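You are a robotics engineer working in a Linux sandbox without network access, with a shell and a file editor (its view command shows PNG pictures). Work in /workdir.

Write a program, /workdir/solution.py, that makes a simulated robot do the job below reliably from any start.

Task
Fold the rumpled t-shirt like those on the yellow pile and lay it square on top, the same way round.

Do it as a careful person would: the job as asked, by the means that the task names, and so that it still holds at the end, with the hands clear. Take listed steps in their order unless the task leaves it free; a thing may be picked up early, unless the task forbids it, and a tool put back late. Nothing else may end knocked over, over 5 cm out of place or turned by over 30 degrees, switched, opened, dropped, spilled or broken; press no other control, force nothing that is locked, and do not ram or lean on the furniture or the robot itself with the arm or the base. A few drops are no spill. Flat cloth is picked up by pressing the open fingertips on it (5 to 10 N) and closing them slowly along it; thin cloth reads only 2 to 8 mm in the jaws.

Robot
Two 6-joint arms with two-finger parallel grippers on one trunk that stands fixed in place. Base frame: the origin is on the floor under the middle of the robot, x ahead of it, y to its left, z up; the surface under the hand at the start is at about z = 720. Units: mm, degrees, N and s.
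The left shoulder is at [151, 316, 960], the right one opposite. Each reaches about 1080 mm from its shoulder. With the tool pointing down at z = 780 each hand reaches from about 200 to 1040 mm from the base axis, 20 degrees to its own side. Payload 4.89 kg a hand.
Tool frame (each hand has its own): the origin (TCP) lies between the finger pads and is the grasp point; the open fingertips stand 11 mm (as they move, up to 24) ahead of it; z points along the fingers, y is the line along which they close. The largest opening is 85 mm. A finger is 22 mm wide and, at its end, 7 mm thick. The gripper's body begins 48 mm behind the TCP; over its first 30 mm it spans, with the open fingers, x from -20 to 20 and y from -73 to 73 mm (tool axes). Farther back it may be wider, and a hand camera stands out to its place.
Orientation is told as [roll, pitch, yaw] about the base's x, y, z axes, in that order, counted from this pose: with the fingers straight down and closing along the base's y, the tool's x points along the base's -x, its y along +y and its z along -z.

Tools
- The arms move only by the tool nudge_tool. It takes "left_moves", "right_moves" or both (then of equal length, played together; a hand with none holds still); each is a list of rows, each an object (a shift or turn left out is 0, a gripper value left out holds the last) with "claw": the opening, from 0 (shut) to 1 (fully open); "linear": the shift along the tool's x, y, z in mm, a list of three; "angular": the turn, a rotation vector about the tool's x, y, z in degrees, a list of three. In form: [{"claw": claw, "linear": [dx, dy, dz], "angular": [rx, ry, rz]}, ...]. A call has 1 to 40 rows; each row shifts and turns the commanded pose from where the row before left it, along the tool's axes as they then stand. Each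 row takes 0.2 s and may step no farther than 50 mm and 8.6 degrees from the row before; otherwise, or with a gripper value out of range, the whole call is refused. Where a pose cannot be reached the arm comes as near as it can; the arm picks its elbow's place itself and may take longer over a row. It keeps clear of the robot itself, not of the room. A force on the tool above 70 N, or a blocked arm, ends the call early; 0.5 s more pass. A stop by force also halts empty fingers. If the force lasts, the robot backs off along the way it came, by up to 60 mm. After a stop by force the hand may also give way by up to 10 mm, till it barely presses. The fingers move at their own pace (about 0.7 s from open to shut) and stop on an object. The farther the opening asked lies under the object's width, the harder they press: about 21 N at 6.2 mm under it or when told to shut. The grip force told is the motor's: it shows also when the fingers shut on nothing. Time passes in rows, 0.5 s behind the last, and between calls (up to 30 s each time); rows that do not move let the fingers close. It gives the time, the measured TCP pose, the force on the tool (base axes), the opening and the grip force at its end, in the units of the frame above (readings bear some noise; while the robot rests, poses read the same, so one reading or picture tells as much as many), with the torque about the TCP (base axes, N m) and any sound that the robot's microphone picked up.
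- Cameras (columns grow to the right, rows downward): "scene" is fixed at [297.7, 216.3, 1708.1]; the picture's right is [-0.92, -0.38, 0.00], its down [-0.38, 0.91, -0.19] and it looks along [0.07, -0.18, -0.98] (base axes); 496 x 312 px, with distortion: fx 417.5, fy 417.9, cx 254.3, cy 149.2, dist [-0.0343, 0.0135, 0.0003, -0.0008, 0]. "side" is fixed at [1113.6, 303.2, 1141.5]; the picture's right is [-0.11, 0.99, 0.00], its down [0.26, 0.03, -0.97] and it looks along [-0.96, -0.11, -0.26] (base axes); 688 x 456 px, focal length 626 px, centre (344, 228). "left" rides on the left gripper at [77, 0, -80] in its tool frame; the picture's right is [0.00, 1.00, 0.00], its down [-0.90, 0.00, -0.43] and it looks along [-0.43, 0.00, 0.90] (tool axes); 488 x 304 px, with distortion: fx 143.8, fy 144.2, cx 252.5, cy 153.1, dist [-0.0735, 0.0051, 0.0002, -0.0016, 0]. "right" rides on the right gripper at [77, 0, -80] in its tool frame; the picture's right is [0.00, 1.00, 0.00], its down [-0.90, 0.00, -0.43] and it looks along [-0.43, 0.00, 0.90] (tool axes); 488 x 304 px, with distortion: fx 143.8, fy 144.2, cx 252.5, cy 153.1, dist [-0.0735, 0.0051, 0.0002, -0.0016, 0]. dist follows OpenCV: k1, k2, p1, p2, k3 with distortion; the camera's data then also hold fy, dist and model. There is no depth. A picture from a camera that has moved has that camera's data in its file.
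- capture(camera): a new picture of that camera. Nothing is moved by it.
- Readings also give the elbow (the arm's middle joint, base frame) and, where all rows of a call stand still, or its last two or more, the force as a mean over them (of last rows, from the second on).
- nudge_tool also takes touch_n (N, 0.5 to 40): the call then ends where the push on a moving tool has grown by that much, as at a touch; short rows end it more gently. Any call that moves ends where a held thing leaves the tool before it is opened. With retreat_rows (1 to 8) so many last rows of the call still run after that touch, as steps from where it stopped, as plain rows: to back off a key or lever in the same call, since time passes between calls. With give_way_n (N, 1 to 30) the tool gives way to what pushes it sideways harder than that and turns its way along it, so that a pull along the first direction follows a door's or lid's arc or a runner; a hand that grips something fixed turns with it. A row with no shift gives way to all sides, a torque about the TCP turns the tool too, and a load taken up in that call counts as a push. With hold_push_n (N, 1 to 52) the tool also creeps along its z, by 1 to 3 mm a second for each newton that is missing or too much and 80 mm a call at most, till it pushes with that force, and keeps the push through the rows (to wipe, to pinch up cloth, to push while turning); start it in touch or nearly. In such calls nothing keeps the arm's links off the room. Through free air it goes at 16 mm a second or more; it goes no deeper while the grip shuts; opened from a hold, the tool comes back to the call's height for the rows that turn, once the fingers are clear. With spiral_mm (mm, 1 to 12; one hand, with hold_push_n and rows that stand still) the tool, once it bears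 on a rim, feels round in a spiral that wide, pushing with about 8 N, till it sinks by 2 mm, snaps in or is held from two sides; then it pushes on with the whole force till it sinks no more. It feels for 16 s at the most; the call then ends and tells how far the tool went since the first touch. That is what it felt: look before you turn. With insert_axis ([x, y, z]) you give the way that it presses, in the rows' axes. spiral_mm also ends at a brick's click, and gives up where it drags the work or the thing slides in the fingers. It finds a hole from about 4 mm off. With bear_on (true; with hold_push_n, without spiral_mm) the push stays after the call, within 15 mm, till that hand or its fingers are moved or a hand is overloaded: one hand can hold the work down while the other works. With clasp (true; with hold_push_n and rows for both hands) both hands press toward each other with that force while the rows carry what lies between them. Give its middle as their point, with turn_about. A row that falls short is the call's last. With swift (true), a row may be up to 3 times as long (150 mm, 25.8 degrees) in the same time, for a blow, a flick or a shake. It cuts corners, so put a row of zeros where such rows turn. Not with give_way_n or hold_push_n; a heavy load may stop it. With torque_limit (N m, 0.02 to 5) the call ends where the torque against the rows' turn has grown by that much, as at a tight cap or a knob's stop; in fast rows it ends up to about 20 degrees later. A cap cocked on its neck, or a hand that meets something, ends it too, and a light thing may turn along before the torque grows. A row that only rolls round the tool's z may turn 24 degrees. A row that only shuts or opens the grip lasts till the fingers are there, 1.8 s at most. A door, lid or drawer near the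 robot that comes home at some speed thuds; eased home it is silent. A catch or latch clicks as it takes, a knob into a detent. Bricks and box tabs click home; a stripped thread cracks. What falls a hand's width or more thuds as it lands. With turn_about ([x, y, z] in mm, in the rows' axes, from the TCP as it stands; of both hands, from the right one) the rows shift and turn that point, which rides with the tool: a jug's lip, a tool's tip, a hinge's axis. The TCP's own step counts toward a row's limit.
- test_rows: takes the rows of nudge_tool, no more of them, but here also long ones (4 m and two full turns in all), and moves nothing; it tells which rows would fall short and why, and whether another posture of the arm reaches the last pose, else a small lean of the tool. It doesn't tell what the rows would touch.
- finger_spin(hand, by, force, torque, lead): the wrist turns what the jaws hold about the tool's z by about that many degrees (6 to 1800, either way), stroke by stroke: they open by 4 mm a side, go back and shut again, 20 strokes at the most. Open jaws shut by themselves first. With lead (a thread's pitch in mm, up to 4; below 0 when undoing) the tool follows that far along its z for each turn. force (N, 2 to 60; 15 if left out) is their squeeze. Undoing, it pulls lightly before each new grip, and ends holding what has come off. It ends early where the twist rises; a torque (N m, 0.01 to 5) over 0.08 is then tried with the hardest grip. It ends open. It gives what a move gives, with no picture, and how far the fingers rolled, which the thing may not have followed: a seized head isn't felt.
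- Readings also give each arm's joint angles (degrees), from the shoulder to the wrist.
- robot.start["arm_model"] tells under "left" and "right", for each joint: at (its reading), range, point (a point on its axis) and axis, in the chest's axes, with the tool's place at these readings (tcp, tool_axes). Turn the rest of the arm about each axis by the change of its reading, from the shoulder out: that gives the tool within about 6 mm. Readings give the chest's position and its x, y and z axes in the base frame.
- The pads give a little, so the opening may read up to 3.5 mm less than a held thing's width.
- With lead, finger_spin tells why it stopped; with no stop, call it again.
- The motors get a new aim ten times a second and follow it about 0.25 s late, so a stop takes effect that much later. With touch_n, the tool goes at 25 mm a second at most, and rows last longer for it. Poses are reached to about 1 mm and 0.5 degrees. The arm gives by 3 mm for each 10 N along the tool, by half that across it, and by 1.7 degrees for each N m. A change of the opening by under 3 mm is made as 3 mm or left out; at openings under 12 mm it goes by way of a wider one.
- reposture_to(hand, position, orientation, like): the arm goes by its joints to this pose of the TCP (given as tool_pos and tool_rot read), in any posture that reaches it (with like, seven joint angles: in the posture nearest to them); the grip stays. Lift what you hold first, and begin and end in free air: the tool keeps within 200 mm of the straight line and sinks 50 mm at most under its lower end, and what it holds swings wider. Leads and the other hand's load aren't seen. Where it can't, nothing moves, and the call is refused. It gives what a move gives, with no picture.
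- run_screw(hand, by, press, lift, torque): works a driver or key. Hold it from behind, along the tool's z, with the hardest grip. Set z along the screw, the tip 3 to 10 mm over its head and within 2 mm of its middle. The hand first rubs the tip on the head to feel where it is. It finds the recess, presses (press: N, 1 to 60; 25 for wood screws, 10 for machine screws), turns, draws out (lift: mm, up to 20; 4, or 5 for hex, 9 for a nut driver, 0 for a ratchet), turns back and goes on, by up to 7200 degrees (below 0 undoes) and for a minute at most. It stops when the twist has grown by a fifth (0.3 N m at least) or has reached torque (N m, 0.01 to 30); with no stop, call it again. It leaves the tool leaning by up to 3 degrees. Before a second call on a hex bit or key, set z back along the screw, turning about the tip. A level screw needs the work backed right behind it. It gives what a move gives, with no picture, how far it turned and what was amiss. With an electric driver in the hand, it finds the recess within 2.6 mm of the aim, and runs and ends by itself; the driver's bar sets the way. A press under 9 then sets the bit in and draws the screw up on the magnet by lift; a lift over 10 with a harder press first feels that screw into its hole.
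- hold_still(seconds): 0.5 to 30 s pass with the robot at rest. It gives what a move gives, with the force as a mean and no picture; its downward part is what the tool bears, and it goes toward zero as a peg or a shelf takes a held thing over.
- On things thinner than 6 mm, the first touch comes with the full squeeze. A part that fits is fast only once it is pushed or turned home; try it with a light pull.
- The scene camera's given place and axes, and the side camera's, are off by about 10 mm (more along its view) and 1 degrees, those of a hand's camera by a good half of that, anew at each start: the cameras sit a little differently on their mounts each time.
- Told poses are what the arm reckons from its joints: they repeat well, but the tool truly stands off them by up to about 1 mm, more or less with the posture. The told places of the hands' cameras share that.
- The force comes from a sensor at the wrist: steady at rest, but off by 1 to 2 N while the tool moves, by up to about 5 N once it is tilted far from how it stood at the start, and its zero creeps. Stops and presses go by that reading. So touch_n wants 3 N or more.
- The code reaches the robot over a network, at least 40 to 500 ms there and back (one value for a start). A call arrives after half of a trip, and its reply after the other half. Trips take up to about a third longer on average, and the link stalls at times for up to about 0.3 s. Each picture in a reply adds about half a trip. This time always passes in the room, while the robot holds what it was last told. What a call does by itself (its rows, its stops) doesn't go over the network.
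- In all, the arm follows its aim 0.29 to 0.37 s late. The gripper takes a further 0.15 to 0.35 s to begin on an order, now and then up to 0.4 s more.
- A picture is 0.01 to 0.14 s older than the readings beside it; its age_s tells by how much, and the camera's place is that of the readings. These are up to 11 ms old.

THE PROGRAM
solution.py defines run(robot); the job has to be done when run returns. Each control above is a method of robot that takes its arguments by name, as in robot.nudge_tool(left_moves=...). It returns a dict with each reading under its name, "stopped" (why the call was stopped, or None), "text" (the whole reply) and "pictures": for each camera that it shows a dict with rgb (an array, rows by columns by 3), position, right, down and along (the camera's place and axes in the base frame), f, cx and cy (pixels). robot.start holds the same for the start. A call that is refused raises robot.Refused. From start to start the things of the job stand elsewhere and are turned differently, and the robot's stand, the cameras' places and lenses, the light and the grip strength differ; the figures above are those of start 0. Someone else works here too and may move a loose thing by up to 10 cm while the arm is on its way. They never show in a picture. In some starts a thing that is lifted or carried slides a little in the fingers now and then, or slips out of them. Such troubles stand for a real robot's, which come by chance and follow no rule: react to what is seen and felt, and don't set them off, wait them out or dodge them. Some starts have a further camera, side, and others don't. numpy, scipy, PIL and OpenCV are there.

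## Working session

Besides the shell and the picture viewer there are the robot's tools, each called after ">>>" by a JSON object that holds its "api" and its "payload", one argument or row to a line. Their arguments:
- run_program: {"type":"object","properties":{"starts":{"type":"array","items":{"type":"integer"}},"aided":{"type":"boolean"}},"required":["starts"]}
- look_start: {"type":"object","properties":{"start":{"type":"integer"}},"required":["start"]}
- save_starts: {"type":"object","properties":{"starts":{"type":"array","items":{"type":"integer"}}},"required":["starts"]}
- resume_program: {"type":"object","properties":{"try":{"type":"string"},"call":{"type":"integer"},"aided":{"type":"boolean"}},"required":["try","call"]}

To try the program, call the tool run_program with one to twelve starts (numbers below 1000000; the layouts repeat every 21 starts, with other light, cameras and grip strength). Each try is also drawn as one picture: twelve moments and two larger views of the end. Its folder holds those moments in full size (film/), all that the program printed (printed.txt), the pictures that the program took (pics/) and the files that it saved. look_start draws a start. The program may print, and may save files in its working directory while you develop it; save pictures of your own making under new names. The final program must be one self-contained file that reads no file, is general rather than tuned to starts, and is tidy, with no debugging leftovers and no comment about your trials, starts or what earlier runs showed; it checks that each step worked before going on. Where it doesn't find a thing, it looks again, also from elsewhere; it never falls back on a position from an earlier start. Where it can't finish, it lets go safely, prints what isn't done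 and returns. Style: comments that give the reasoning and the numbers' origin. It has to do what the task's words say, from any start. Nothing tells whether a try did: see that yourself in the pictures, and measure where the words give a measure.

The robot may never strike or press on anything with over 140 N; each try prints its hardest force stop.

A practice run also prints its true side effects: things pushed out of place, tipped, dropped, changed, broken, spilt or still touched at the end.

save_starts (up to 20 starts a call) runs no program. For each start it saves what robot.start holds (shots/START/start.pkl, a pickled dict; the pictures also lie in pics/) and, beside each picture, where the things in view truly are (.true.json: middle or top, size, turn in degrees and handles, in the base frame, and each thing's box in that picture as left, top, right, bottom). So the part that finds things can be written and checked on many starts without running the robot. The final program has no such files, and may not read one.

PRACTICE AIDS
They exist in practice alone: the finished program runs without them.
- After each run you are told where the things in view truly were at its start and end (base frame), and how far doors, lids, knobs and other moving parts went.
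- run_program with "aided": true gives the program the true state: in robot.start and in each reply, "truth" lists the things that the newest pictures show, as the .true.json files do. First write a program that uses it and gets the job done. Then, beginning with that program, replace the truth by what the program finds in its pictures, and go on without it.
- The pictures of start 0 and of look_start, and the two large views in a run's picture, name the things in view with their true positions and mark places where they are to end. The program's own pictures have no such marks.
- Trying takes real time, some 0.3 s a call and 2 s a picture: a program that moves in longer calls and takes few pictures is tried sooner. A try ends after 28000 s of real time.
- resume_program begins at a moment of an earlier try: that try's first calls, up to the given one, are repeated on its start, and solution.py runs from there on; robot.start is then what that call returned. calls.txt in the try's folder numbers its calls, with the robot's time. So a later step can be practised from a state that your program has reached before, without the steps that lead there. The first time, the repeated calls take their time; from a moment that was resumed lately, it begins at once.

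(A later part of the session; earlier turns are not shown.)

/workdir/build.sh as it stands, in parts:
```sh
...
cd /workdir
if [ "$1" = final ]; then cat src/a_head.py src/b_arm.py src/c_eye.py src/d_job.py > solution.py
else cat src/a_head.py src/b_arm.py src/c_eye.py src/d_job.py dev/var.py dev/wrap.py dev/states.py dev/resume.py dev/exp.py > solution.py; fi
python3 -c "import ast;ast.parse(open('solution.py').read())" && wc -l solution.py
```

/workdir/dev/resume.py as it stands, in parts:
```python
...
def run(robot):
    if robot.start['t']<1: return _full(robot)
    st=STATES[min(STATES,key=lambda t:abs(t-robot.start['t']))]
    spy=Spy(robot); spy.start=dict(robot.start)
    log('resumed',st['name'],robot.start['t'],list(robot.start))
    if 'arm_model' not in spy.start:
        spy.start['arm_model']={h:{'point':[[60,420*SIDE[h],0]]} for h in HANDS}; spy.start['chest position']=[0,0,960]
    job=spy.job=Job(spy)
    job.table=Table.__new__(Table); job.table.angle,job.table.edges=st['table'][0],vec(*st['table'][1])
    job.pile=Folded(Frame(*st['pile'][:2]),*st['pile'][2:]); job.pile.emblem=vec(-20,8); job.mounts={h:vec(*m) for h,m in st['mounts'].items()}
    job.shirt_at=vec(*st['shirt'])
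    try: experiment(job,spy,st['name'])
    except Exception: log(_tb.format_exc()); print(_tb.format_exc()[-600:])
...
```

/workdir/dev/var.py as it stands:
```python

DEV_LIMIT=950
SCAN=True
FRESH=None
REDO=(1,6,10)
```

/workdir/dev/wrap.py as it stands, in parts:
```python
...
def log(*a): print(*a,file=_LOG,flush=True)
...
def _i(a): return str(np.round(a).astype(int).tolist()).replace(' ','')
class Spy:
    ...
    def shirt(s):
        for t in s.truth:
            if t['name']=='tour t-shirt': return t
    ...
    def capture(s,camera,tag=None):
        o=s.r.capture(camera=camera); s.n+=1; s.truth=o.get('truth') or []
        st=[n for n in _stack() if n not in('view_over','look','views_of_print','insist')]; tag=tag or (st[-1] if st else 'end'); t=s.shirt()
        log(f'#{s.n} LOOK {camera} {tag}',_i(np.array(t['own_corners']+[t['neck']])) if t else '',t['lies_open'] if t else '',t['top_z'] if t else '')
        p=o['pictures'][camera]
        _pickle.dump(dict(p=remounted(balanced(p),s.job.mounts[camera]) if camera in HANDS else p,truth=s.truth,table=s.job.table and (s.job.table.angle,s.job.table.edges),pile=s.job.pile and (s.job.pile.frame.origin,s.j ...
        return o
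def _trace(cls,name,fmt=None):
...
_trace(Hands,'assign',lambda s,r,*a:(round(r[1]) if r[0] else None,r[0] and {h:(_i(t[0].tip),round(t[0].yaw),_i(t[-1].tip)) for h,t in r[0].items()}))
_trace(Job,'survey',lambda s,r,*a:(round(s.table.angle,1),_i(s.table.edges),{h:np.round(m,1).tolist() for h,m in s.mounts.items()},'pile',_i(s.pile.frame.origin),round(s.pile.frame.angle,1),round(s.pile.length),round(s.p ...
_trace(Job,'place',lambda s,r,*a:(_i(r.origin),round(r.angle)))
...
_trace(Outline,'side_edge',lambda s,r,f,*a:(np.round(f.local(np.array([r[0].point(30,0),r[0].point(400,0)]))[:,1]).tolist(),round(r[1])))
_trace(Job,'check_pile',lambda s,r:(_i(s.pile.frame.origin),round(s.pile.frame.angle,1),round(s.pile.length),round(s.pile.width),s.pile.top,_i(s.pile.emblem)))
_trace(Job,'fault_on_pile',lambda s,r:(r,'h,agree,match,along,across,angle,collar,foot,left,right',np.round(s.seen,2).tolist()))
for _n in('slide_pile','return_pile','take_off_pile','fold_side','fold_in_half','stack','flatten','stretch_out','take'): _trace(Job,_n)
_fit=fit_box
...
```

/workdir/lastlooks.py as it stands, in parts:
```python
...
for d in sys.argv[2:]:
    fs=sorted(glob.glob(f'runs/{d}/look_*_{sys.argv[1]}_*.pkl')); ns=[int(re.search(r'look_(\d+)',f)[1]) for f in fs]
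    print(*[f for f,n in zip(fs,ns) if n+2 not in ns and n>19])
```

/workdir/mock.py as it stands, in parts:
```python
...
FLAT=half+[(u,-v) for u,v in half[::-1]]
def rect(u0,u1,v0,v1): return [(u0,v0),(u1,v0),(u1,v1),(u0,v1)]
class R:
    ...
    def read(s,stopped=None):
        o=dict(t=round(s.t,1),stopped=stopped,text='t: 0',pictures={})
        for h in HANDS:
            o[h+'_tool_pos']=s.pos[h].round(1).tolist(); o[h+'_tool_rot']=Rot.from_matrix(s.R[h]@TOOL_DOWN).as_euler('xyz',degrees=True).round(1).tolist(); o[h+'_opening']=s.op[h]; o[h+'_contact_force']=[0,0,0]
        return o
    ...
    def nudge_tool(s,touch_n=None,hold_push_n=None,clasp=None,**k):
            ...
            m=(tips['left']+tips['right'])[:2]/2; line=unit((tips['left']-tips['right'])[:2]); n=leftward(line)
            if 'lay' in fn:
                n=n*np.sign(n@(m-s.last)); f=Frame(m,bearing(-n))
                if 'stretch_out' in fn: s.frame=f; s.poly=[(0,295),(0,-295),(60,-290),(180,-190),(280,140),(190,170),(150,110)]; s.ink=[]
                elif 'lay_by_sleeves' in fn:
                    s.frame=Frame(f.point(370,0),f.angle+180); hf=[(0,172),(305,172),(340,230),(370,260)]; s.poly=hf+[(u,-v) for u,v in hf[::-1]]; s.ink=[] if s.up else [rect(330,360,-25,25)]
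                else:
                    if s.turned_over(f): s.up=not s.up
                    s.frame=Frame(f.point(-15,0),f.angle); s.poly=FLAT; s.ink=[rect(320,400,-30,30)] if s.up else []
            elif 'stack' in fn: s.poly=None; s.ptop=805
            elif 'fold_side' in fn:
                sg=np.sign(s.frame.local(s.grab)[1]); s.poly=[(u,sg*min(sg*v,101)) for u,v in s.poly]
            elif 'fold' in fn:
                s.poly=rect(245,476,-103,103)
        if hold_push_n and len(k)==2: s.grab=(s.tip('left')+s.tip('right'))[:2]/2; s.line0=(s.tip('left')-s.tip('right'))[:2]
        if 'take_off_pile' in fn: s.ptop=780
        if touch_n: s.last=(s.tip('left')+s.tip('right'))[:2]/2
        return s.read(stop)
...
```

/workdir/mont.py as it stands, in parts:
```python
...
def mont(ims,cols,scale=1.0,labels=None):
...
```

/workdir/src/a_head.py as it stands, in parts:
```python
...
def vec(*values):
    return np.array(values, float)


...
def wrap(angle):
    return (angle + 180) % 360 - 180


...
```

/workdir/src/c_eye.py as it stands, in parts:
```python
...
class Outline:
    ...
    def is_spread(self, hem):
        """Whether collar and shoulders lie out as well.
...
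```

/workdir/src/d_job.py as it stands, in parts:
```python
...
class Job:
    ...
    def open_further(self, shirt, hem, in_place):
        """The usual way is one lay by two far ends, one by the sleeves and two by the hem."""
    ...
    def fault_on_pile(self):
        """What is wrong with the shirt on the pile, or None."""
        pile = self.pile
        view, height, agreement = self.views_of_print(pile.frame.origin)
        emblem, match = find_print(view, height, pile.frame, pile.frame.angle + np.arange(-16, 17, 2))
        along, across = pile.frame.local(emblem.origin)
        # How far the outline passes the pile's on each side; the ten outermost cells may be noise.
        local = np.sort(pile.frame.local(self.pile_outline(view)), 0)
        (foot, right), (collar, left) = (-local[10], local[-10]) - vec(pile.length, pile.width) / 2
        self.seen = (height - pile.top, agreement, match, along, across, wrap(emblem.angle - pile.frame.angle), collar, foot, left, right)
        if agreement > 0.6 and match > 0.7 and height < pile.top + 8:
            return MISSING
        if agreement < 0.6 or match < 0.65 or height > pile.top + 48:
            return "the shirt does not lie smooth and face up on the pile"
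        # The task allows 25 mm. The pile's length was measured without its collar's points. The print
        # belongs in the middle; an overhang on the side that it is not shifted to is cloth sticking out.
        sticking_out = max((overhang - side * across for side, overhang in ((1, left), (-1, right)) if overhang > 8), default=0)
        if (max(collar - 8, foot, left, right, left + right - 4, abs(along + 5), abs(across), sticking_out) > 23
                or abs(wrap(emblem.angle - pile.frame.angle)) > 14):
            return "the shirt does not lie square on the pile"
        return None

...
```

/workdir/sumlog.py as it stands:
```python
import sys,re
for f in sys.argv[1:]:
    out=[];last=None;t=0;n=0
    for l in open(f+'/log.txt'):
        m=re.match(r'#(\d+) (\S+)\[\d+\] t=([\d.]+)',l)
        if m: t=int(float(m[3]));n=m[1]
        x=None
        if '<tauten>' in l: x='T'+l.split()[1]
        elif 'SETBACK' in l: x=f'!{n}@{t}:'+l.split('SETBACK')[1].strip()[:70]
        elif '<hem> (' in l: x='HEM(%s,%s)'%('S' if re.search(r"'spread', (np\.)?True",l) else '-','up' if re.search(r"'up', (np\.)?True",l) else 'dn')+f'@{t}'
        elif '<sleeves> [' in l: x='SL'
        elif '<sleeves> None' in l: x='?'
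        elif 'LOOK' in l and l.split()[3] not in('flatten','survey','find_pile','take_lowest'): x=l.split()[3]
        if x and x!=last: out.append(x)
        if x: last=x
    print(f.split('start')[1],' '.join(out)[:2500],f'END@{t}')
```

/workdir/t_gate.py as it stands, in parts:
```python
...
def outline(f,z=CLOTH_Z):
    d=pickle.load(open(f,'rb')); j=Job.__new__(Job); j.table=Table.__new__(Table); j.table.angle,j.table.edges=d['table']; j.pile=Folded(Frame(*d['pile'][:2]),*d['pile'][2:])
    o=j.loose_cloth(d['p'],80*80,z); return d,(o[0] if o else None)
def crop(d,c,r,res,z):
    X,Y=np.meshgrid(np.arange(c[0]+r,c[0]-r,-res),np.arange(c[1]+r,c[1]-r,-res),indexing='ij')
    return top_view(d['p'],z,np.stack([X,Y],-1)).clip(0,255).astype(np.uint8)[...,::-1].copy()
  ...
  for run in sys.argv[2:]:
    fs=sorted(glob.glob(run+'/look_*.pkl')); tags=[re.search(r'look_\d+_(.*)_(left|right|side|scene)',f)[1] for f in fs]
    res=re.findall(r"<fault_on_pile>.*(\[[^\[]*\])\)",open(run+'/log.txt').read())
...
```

```bash
cd /workdir; python3 - <<'E'
def sub(f,a,b):
    s=open(f).read(); assert s.count(a)==1,(f,a,s.count(a)); open(f,'w').write(s.replace(a,b))
sub('src/d_job.py',"abs(along + 5), abs(across), sticking_out)","abs(along + 5), abs(across) + 4, sticking_out)")
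sub('dev/wrap.py',",s.pile.top,_i(s.pile.emblem)))",",s.pile.top))")
sub('dev/resume.py'," job.pile.emblem=vec(-20,8);","")
sub('dev/wrap.py',"for _n in('slide_pile'","_trace(Outline,'axis',lambda s,r,h:round(r.angle-h.angle,1))\n_open=Job.open_further\ndef open_further(s,shirt,hem,in_place):\n    log('  <open>',s.lays,int(shirt.area),bool(hem),bool(in_place)); return _open(s,shirt,hem,in_place)\nJob.open_further=open_further\nfor _n in('slide_pile'")
sub('mock.py',"s.poly=FLAT; s.ink=[rect(320,400,-30,30)] if s.up else []","s.poly=FLAT; s.ink=[rect(320,400,-30,30)] if s.up else []\n                    if os.environ.get('PLEAT') and not s.up and abs(wrap(f.angle-180))<45 and not hasattr(s,'pl'): s.pl=1; s.poly=[(u,min(v,175)*float(os.environ['PLEAT'])) for u,v in FLAT]")
E
printf 'DEV_LIMIT=950\nSCAN=True\nFRESH=None\nREDO=()\n' > dev/var.py; ./build.sh; (PLEAT=0.88 bash mockall.sh 1 4 16 5 10; grep "<open>" tmp/mock/log.txt) 2>&1 | cut -c1-260
```

```text
1668 solution.py
== 4 1
pile [851.  16.] 55
pile [781.  75.] 45
372 None [24.0, 1.0, 0.94, -20.0, 8.0, 0.0, 0.41, 0.41, 0.41, 0.41]
pile [971. -47.] 70
pile [1071.  -75.] 81
cpu 11.9 t 408
345 293 260 168 168 151 151 205 205 12 49 49 106 106 53 62 68 51  ([715,-70], 0) ([540,-305], -90) ([540,205], 90) ([725,-70], 0) ([818,-70], 0) ([741,-70], 0) ([581,147], 95) ([552,-274], -100) ([818,-70], 0)
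== 16 1
321 None [24.0, 1.0, 0.94, -20.0, 8.0, 0.0, 0.84, 0.93, 0.96, 0.66]
cpu 10.4 t 327
301 277 277 204 204 215 215 220 220 41 41 111 111 91 91 68 47  ([715,0], 0) ([540,255], 90) ([540,-255], -90) ([715,0], 0) ([758,0], 0) ([721,0], 0) ([540,218], 90) ([758,0], 0)
== 5 1
325 None [26.0, 1.0, 0.94, -20.0, 8.0, 0.0, 0.69, 0.7, 0.46, 0.65]
cpu 9.9 t 332
301 294 260 216 216 190 190 165 165 63 63 81 81 91 63 68 62  ([735,40], 0) ([550,315], 90) ([550,-205], -90) ([715,20], 0) ([758,60], 0) ([722,20], 0) ([550,288], 90) ([758,60], 0)
== 10 1
329 None [26.0, 1.0, 0.95, -20.0, 8.0, 0.0, 1.0, 1.0, 1.0, 1.0]
cpu 13.5 t 336
302 312 244 193 193 97 97 120 120 46 46 54 54 81 42 70 57  ([735,90], 0) ([540,375], 90) ([540,-135], -90) ([725,80], 0) ([758,140], 0) ([731,80], 0) ([540,338], 90) ([758,140], 0)
  <open> [] 35908 False False
  <open> ['ends'] 99384 False False
  <open> ['ends', 'sleeves'] 134708 True False
  <open> ['ends', 'sleeves', 'hem'] 147524 False False
  <open> ['ends', 'sleeves', 'hem', 'sleeves'] 134648 True False
  <open> ['ends', 'sleeves', 'hem', 'sleeves', 'hem'] 174660 True False
```

>>> {"api": "run_program", "payload": {
  "starts": [172,193,214,176,197,218,168,171,173,177,182,184],
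  "aided": true
}}

```text
start 172: the program ran to its end; ended at 1142 s after 341 calls; force stops 0; side effects: none; picture: runs/022_start172/film.png
truly, at the start (base frame, mm): tour t-shirt middle [527.0, -145.0, 757.0], its own corners (two of the hem, then the upper outer ends) [[612.0, -137.0, 722.0], [526.0, -172.0, 722.0], [491.0, -48.0, 721.0], [599.0, -206.0, 721.0]], the middle of its top edge [428.0, -95.0, 727.0], 17% lying open
truly, at the end (base frame, mm): tour t-shirt middle [1063.0, -69.0, 797.0], its own corners (two of the hem, then the upper outer ends) [[1042.0, 41.0, 791.0], [1162.0, 18.0, 791.0], [1084.0, -29.0, 795.0], [975.0, -36.0, 802.0]], the middle of its top edge [1110.0, 55.0, 780.0], 28% lying open
1103 None [38.0, 0.93, 0.77, -8.12, 1.44, 4.0, 12.97, 4.87, 4.85, 12.54]
The shirt lies folded on the pile.

start 193: the program ran to its end; ended at 405 s after 129 calls; force stops 0; side effects: none; picture: runs/022_start193/film.png
truly, at the start (base frame, mm): tour t-shirt middle [527.0, -144.0, 757.0], its own corners (two of the hem, then the upper outer ends) [[612.0, -136.0, 722.0], [526.0, -172.0, 722.0], [491.0, -48.0, 721.0], [599.0, -206.0, 721.0]], the middle of its top edge [428.0, -95.0, 727.0], 17% lying open
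truly, at the end (base frame, mm): tour t-shirt middle [1068.0, -66.0, 794.0], its own corners (two of the hem, then the upper outer ends) [[1047.0, 48.0, 791.0], [1173.0, 27.0, 792.0], [1073.0, 12.0, 795.0], [1038.0, -7.0, 794.0]], the middle of its top edge [1083.0, 58.0, 785.0], 28% lying open
372 None [26.0, 0.94, 0.79, -12.81, 11.13, 4.0, 3.33, 16.18, 2.68, 4.13]
The shirt lies folded on the pile.

start 214: the program ran to its end; ended at 988 s after 303 calls; force stops 0; side effects: none; picture: runs/022_start214/film.png
truly, at the start (base frame, mm): tour t-shirt middle [527.0, -144.0, 757.0], its own corners (two of the hem, then the upper outer ends) [[612.0, -136.0, 722.0], [526.0, -172.0, 722.0], [491.0, -48.0, 721.0], [599.0, -206.0, 721.0]], the middle of its top edge [428.0, -95.0, 727.0], 17% lying open
truly, at the end (base frame, mm): tour t-shirt middle [588.0, -77.0, 724.0], its own corners (two of the hem, then the upper outer ends) [[847.0, 79.0, 724.0], [829.0, -246.0, 738.0], [481.0, -248.0, 721.0], [487.0, 76.0, 721.0]], the middle of its top edge [367.0, -61.0, 722.0], 91% lying open
Not done: the shirt is not spread out

start 176: the program ran to its end; ended at 475 s after 161 calls; force stops 0; side effects: none; picture: runs/022_start176/film.png
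truly, at the start (base frame, mm): tour t-shirt middle [467.0, -234.0, 757.0], its own corners (two of the hem, then the upper outer ends) [[548.0, -261.0, 722.0], [455.0, -259.0, 722.0], [472.0, -132.0, 721.0], [508.0, -319.0, 721.0]], the middle of its top edge [396.0, -149.0, 727.0], 17% lying open
truly, at the end (base frame, mm): tour t-shirt middle [975.0, -82.0, 794.0], its own corners (two of the hem, then the upper outer ends) [[866.0, 27.0, 792.0], [1042.0, 22.0, 787.0], [950.0, -31.0, 789.0], [975.0, -39.0, 797.0]], the middle of its top edge [967.0, 48.0, 782.0], 30% lying open
445 None [30.0, 0.76, 0.76, -5.79, -6.21, 2.0, 17.14, 1.49, 13.2, 12.0]
The shirt lies folded on the pile.

start 197: the program ran to its end; ended at 555 s after 177 calls; force stops 0; side effects: none; picture: runs/022_start197/film.png
truly, at the start (base frame, mm): tour t-shirt middle [467.0, -234.0, 757.0], its own corners (two of the hem, then the upper outer ends) [[548.0, -261.0, 722.0], [455.0, -259.0, 722.0], [472.0, -132.0, 721.0], [508.0, -319.0, 721.0]], the middle of its top edge [396.0, -149.0, 727.0], 17% lying open
truly, at the end (base frame, mm): tour t-shirt middle [981.0, -90.0, 795.0], its own corners (two of the hem, then the upper outer ends) [[884.0, 27.0, 789.0], [1066.0, 8.0, 789.0], [945.0, -46.0, 796.0], [1024.0, -73.0, 793.0]], the middle of its top edge [953.0, 38.0, 778.0], 29% lying open
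479 the shirt does not lie square on the pile [32.0, 0.91, 0.79, -5.86, 17.48, 6.0, 18.5, -2.76, 5.35, 9.15]
524 the shirt does not lie square on the pile [32.0, 0.9, 0.79, -5.86, 17.48, 6.0, 19.43, -2.79, 5.81, 8.83]
Not done: the shirt does not lie square on the pile

start 218: the program ran to its end; ended at 358 s after 115 calls; force stops 0; side effects: none; picture: runs/022_start218/film.png
truly, at the start (base frame, mm): tour t-shirt middle [467.0, -234.0, 757.0], its own corners (two of the hem, then the upper outer ends) [[548.0, -261.0, 722.0], [455.0, -259.0, 722.0], [472.0, -132.0, 721.0], [508.0, -319.0, 721.0]], the middle of its top edge [396.0, -149.0, 727.0], 17% lying open
truly, at the end (base frame, mm): tour t-shirt middle [976.0, -90.0, 793.0], its own corners (two of the hem, then the upper outer ends) [[853.0, 1.0, 742.0], [1036.0, 16.0, 789.0], [963.0, -51.0, 793.0], [1020.0, -57.0, 787.0]], the middle of its top edge [961.0, 45.0, 778.0], 31% lying open
328 None [32.0, 0.84, 0.78, -6.35, 9.78, 2.0, 14.24, 3.74, 15.15, 7.66]
The shirt lies folded on the pile.

start 168: the program ran to its end; ended at 311 s after 105 calls; force stops 0; side effects: none; picture: runs/022_start168/film.png
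truly, at the start (base frame, mm): tour t-shirt middle [374.0, 290.0, 757.0], its own corners (two of the hem, then the upper outer ends) [[342.0, 212.0, 722.0], [350.0, 305.0, 722.0], [476.0, 278.0, 721.0], [286.0, 255.0, 721.0]], the middle of its top edge [464.0, 356.0, 727.0], 17% lying open
truly, at the end (base frame, mm): tour t-shirt middle [360.0, -322.0, 795.0], its own corners (two of the hem, then the upper outer ends) [[456.0, -210.0, 795.0], [477.0, -346.0, 793.0], [409.0, -274.0, 801.0], [370.0, -260.0, 800.0]], the middle of its top edge [479.0, -277.0, 782.0], 28% lying open; folded tour t-shirt middle [370.0, -327.0, 772.0], turned -76.0 degrees; folded tour t-shirt middle [370.0, -322.0, 751.0], turned -75.0 degrees; folded tour t-shirt middle [377.0, -326.0, 730.0], turned -77.0 degrees
303 None [34.0, 0.92, 0.73, -9.63, 15.08, 6.0, 9.77, 6.86, 8.67, -2.03]
The shirt lies folded on the pile.

start 171: the program ran to its end; ended at 626 s after 213 calls; force stops 0; side effects: none; picture: runs/022_start171/film.png
truly, at the start (base frame, mm): tour t-shirt middle [361.0, 186.0, 757.0], its own corners (two of the hem, then the upper outer ends) [[363.0, 101.0, 722.0], [333.0, 190.0, 722.0], [459.0, 216.0, 721.0], [295.0, 119.0, 721.0]], the middle of its top edge [417.0, 282.0, 727.0], 17% lying open
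truly, at the end (base frame, mm): tour t-shirt middle [439.0, -403.0, 796.0], its own corners (two of the hem, then the upper outer ends) [[519.0, -318.0, 795.0], [555.0, -429.0, 786.0], [475.0, -370.0, 791.0], [479.0, -418.0, 790.0]], the middle of its top edge [565.0, -358.0, 778.0], 27% lying open; folded tour t-shirt middle [448.0, -402.0, 772.0], turned -72.0 degrees; folded tour t-shirt middle [447.0, -400.0, 751.0], turned -71.0 degrees; folded tour t-shirt middle [455.0, -401.0, 730.0], turned -74.0 degrees
316 the shirt does not lie square on the pile [36.0, 0.89, 0.74, -31.38, 7.71, 8.0, -6.17, 22.28, 8.29, 0.36]
620 None [36.0, 0.9, 0.68, -0.35, 1.97, 10.0, 15.93, 5.05, 4.39, -0.73]
The shirt lies folded on the pile.

start 173: the program ran to its end; ended at 426 s after 146 calls; force stops 0; side effects: none; picture: runs/022_start173/film.png
truly, at the start (base frame, mm): tour t-shirt middle [449.0, 206.0, 757.0], its own corners (two of the hem, then the upper outer ends) [[416.0, 127.0, 722.0], [426.0, 220.0, 722.0], [551.0, 192.0, 721.0], [361.0, 171.0, 721.0]], the middle of its top edge [540.0, 270.0, 727.0], 17% lying open
truly, at the end (base frame, mm): tour t-shirt middle [521.0, -378.0, 795.0], its own corners (two of the hem, then the upper outer ends) [[626.0, -402.0, 790.0], [586.0, -486.0, 787.0], [563.0, -384.0, 803.0], [554.0, -312.0, 793.0]], the middle of its top edge [635.0, -454.0, 779.0], 28% lying open; folded tour t-shirt middle [525.0, -384.0, 772.0], turned -121.0 degrees; folded tour t-shirt middle [523.0, -379.0, 751.0], turned -120.0 degrees; folded tour t-shirt middle [525.0, -387.0, 730.0], turned -123.0 degrees
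418 None [30.0, 0.87, 0.77, -4.0, 0.0, 0.0, 24.53, 6.76, 4.67, 4.49]
The shirt lies folded on the pile.

start 177: the program ran to its end; ended at 766 s after 267 calls; force stops 0; side effects: none; picture: runs/022_start177/film.png
truly, at the start (base frame, mm): tour t-shirt middle [375.0, 189.0, 757.0], its own corners (two of the hem, then the upper outer ends) [[382.0, 104.0, 722.0], [347.0, 190.0, 722.0], [471.0, 224.0, 721.0], [313.0, 117.0, 721.0]], the middle of its top edge [425.0, 288.0, 727.0], 17% lying open
truly, at the end (base frame, mm): tour t-shirt middle [501.0, -394.0, 795.0], its own corners (two of the hem, then the upper outer ends) [[628.0, -359.0, 789.0], [568.0, -501.0, 789.0], [540.0, -387.0, 803.0], [561.0, -411.0, 789.0]], the middle of its top edge [625.0, -436.0, 774.0], 31% lying open; folded tour t-shirt middle [498.0, -394.0, 772.0], turned -108.0 degrees; folded tour t-shirt middle [495.0, -398.0, 751.0], turned -107.0 degrees; folded tour t-shirt middle [499.0, -403.0, 730.0], turned -110.0 degrees
758 None [34.0, 0.85, 0.74, 5.79, 6.21, 2.0, 23.89, -0.59, 12.13, 8.5]
The shirt lies folded on the pile.

start 182: the program ran to its end; ended at 383 s after 133 calls; force stops 0; side effects: none; picture: runs/022_start182/film.png
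truly, at the start (base frame, mm): tour t-shirt middle [370.0, 214.0, 757.0], its own corners (two of the hem, then the upper outer ends) [[332.0, 138.0, 722.0], [347.0, 230.0, 722.0], [471.0, 193.0, 721.0], [280.0, 186.0, 721.0]], the middle of its top edge [465.0, 272.0, 727.0], 17% lying open
truly, at the end (base frame, mm): tour t-shirt middle [523.0, -325.0, 796.0], its own corners (two of the hem, then the upper outer ends) [[670.0, -303.0, 794.0], [603.0, -423.0, 786.0], [588.0, -304.0, 798.0], [504.0, -313.0, 795.0]], the middle of its top edge [636.0, -361.0, 785.0], 27% lying open; folded tour t-shirt middle [528.0, -330.0, 772.0], turned -113.0 degrees; folded tour t-shirt middle [526.0, -330.0, 751.0], turned -112.0 degrees; folded tour t-shirt middle [529.0, -335.0, 730.0], turned -114.0 degrees
374 None [30.0, 0.95, 0.75, -10.78, 6.91, 6.0, 6.97, 3.31, 10.59, -0.2]
The shirt lies folded on the pile.

start 184: the program ran to its end; ended at 902 s after 320 calls; force stops 0; side effects: none; picture: runs/022_start184/film.png
truly, at the start (base frame, mm): tour t-shirt middle [397.0, 214.0, 757.0], its own corners (two of the hem, then the upper outer ends) [[374.0, 132.0, 722.0], [372.0, 225.0, 722.0], [500.0, 213.0, 721.0], [314.0, 169.0, 721.0]], the middle of its top edge [479.0, 289.0, 727.0], 17% lying open
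truly, at the end (base frame, mm): tour t-shirt middle [334.0, -425.0, 795.0], its own corners (two of the hem, then the upper outer ends) [[457.0, -384.0, 787.0], [424.0, -504.0, 789.0], [332.0, -400.0, 800.0], [372.0, -459.0, 787.0]], the middle of its top edge [470.0, -425.0, 777.0], 28% lying open; folded tour t-shirt middle [345.0, -425.0, 772.0], turned -95.0 degrees; folded tour t-shirt middle [342.0, -428.0, 751.0], turned -94.0 degrees; folded tour t-shirt middle [348.0, -436.0, 730.0], turned -96.0 degrees
896 None [34.0, 0.92, 0.72, -6.0, 16.0, 0.0, 14.67, 10.07, -0.26, 5.28]
The shirt lies folded on the pile.
```

```bash
cd /workdir; cat > sl.sh <<'E'
for d in "$@"; do python3 sumlog.py $d | sed 's/take_trailing_end //g; s/stopped in row [0-9]* //g; s/: the held thing left the tool; the comm[a-z]*//g; s/TSETBACK ![0-9]*@[0-9]*:[^T]*//g'; echo; done
E
bash sl.sh runs/022_*; python3 t_gate.py tmp/a.png runs/022_* 2>&1 | cut -c1-220
```

```text
168 T472 T540 HEM(-,dn)@114 T340 HEM(S,up)@152 T348 HEM(S,dn)@185 fold_side fold_in_half check_pile stack fault_on_pile scan END@311

171 T451 T515 T533 HEM(-,dn)@145 T347 HEM(S,up)@178 T349 HEM(S,dn)@210 fold_side fold_in_half check_pile stack fault_on_pile scan pile_outline !127@367:(right hand) T543 SL T524 HEM(-,dn)@444 T344 HEM(S,up)@477 T354 HEM(S,dn)@509 fold_side fold_in_half check_pile stack fault_on_pile scan END@625

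172 T480 T483 T536 ? T550 T327 T562 ? T514 T517 T538 ? T400 T535 T342 HEM(-,dn)@564 T495 HEM(-,up)@601 T352 HEM(-,dn)@634 T401 HEM(-,up)@669 T343 HEM(-,dn)@702 T452 HEM(-,up)@729 T344 HEM(-,dn)@761 T556 SL T427 HEM(-,up)@851 T354 HEM(-,dn)@882 T428 HEM(-,up)@917 T352 HEM(S,dn)@949 fold_side fold_in_half check_pile stack fault_on_pile pile_outline END@1141

173 T464 T543 SL T524 HEM(-,up)@147 T352 HEM(-,dn)@178 T402 HEM(-,up)@209 T347 HEM(-,dn)@240 T459 HEM(-,up)@273 T345 HEM(S,dn)@304 fold_side fold_in_half check_pile stack fault_on_pile scan END@425

176 T472 T443 T464 T443 T457 T564 SL T499 HEM(-,up)@289 T337 HEM(S,dn)@318 fold_side fold_in_half check_pile stack fault_on_pile pile_outline END@474

177 T415 T415 T472 T470 T521 T564 SL T443 HEM(-,up)@293 T351 HEM(-,dn)@320 T435 HEM(-,up)@352 T353 HEM(S,dn)@384 fold_side fold_in_half !146@424:the sides are not folded to the pile's width !152@434:out of reach !157@445:out of reach !162@457:out of reach !167@469:out of reach !172@481:out of reach !177@492:out of reach T468 T562 SL T524 HEM(-,up)@612 T342 HEM(S,dn)@644 fold_side fold_in_half check_pile stack fault_on_pile scan END@765

182 T442 T540 SL T451 HEM(-,up)@142 T348 HEM(-,up)@171 T350 HEM(S,up)@205 T351 HEM(S,dn)@242 fold_side fold_in_half !105@310:a pinch took no cloth fold_in_half check_pile stack fault_on_pile scan END@383

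184 T450 T528 ? T490 T484 T519 T533 ? T563 ? T563 SL T439 HEM(-,dn)@383 T346 HEM(-,dn)@415 T461 HEM(-,up)@447 T347 HEM(-,dn)@478 T469 HEM(-,up)@509 T349 HEM(S,dn)@534 fold_side fold_in_half check_pile stack !209@599:the folded shirt is not square T527 ? T559 SL T514 HEM(-,dn)@736 T342 HEM(S,up)@764 T353 HEM(S,dn)@796 fold_side fold_in_half check_pile stack fault_on_pile scan END@902

193 T427 T560 ? T527 HEM(-,dn)@168 T354 HEM(S,up)@199 T343 HEM(S,dn)@231 fold_side fold_in_half check_pile stack fault_on_pile pile_outline END@405

197 T480 T523 T494 T513 T530 T294 HEM(-,dn)@271 T521 HEM(-,up)@302 T346 HEM(S,dn)@334 fold_side fold_in_half check_pile stack fault_on_pile pile_outline !151@487:out of reach attempt fault_on_pile pile_outline END@554

214 T477 T448 T466 T480 T426 T395 T548 ? T561 T321 T553 SL T438 T307 T438 HEM(-,up)@566 T352 HEM(-,dn)@596 T524 HEM(-,up)@624 T353 HEM(-,dn)@650 T425 HEM(-,up)@681 T382 T446 T483 T506 T545 T316 HEM(-,up)@917 T322 HEM(-,up)@949 T330 !300@980:the shirt is not spread out END@987

218 T475 T539 SL T518 HEM(-,up)@153 T352 HEM(S,dn)@183 fold_side fold_in_half check_pile stack fault_on_pile pile_outline END@358

022_start168 063_flatten_left area 171720 sleeves [2608, 4304] reach 215 221 len 488 w 353 [34.0, 0.92, 0.73, -9.63, 15.08, 6.0, 9.77, 6.86, 8.67, -2.03]
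022_start171 073_flatten_left area 173512 sleeves [5192, 5412] reach 248 247 len 486 w 352 [36.0, 0.89, 0.74, -31.38, 7.71, 8.0, -6.17, 22.28, 8.29, 0.36]
022_start171 171_flatten_left area 173124 sleeves [4864, 6080] reach 246 255 len 486 w 349 [36.0, 0.9, 0.68, -0.35, 1.97, 10.0, 15.93, 5.05, 4.39, -0.73]
022_start172 89_flatten_right area 168196 sleeves [3952, 1668] reach 242 201 len 488 w 350 [38.0, 0.93, 0.77, -8.12, 1.44, 4.0, 12.97, 4.87, 4.85, 12.54]
022_start173 104_flatten_left area 167828 sleeves [3896, 2272] reach 222 209 len 483 w 350 [30.0, 0.87, 0.77, -4.0, 0.0, 0.0, 24.53, 6.76, 4.67, 4.49]
022_start176 09_flatten_right area 173408 sleeves [7068, 4184] reach 258 223 len 493 w 344 [30.0, 0.76, 0.76, -5.79, -6.21, 2.0, 17.14, 1.49, 13.2, 12.0]
022_start177 131_flatten_left area 167448 sleeves [3812, 3568] reach 237 218 len 483 w 342 
022_start177 225_flatten_left area 164544 sleeves [3124, 1660] reach 237 210 len 487 w 342 [34.0, 0.85, 0.74, 5.79, 6.21, 2.0, 23.89, -0.59, 12.13, 8.5]
022_start182 085_flatten_left area 167776 sleeves [8340, 1580] reach 262 214 len 472 w 351 [30.0, 0.95, 0.75, -10.78, 6.91, 6.0, 6.97, 3.31, 10.59, -0.2]
022_start184 185_flatten_left area 171160 sleeves [4836, 4924] reach 241 239 len 489 w 343 
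022_start184 278_flatten_left area 170792 sleeves [2644, 7756] reach 228 260 len 483 w 346 [34.0, 0.92, 0.72, -6.0, 16.0, 0.0, 14.67, 10.07, -0.26, 5.28]
022_start193 77_flatten_right area 169900 sleeves [2884, 4644] reach 221 219 len 481 w 348 [26.0, 0.94, 0.79, -12.81, 11.13, 4.0, 3.33, 16.18, 2.68, 4.13]
022_start197 05_flatten_right area 170568 sleeves [3448, 5304] reach 239 246 len 487 w 347 [32.0, 0.91, 0.79, -5.86, 17.48, 6.0, 18.5, -2.76, 5.35, 9.15]
022_start218 63_flatten_right area 169276 sleeves [3356, 4208] reach 241 234 len 490 w 344 [32.0, 0.84, 0.78, -6.35, 9.78, 2.0, 14.24, 3.74, 15.15, 7.66]
```

View /workdir/tmp/a.png

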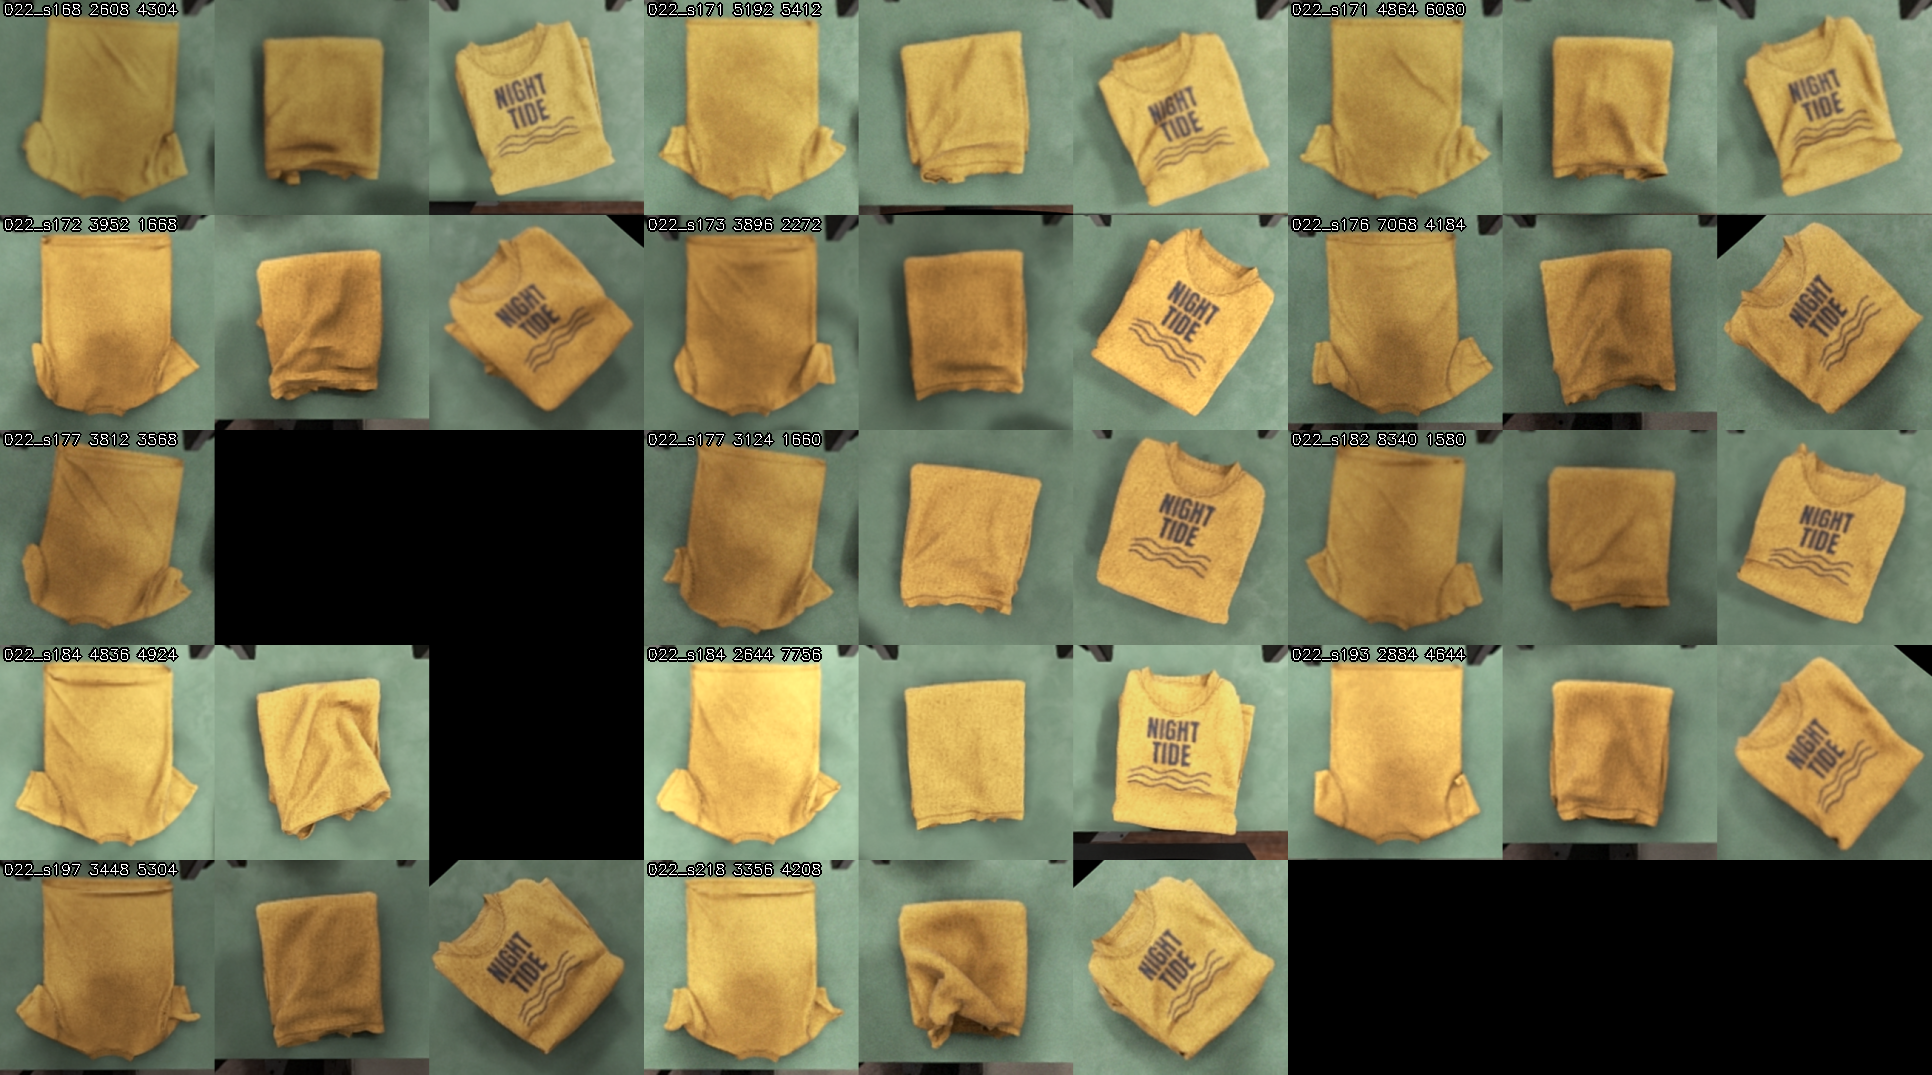

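```bash
cd /workdir; cat > t_loop.py <<'E'
import sys,glob,re,pickle
from t_gate import *
ims=[];labs=[]
for run in sys.argv[3:]:
    fs=sorted(glob.glob(run+'/look_*.pkl'))
    for i,f in enumerate(fs):
        if 'flatten' not in f or (i+1<len(fs) and 'flatten' in fs[i+1] and int(re.search(r'look_(\d+)',fs[i+1])[1])-int(re.search(r'look_(\d+)',f)[1])<4): continue
        d,o=outline(f)
        if not o or o.area<int(sys.argv[2]): continue
        hem=o.hem()
        im=crop(d,(o.hull.min(0)+o.hull.max(0))/2,310,2,722); c=(o.hull.min(0)+o.hull.max(0))/2
        t=[x for x in d.get('truth') or [] if x['name']=='tour t-shirt']
        for q,n in zip(t[0]['own_corners']+[t[0]['neck']] if t else [],'HHSSN'): cv2.putText(im,n,(int((c[1]+310-q[1])/2)-4,int((c[0]+310-q[0])/2)+4),0,0.4,(255,0,0),1)
        ims.append(im);labs.append(run.split('start')[1]+'/'+re.search(r'look_(\d+)',f)[1]+' %dk %s'%(o.area/1000,('S' if o.is_spread(hem) else 'hem') if hem else ''))
cv2.imwrite(sys.argv[1],mont(ims,8,0.77,labs)); print(len(ims))
E
python3 t_loop.py tmp/a.png 60000 runs/022_start{172,173,184,214}
```

```text
55
```

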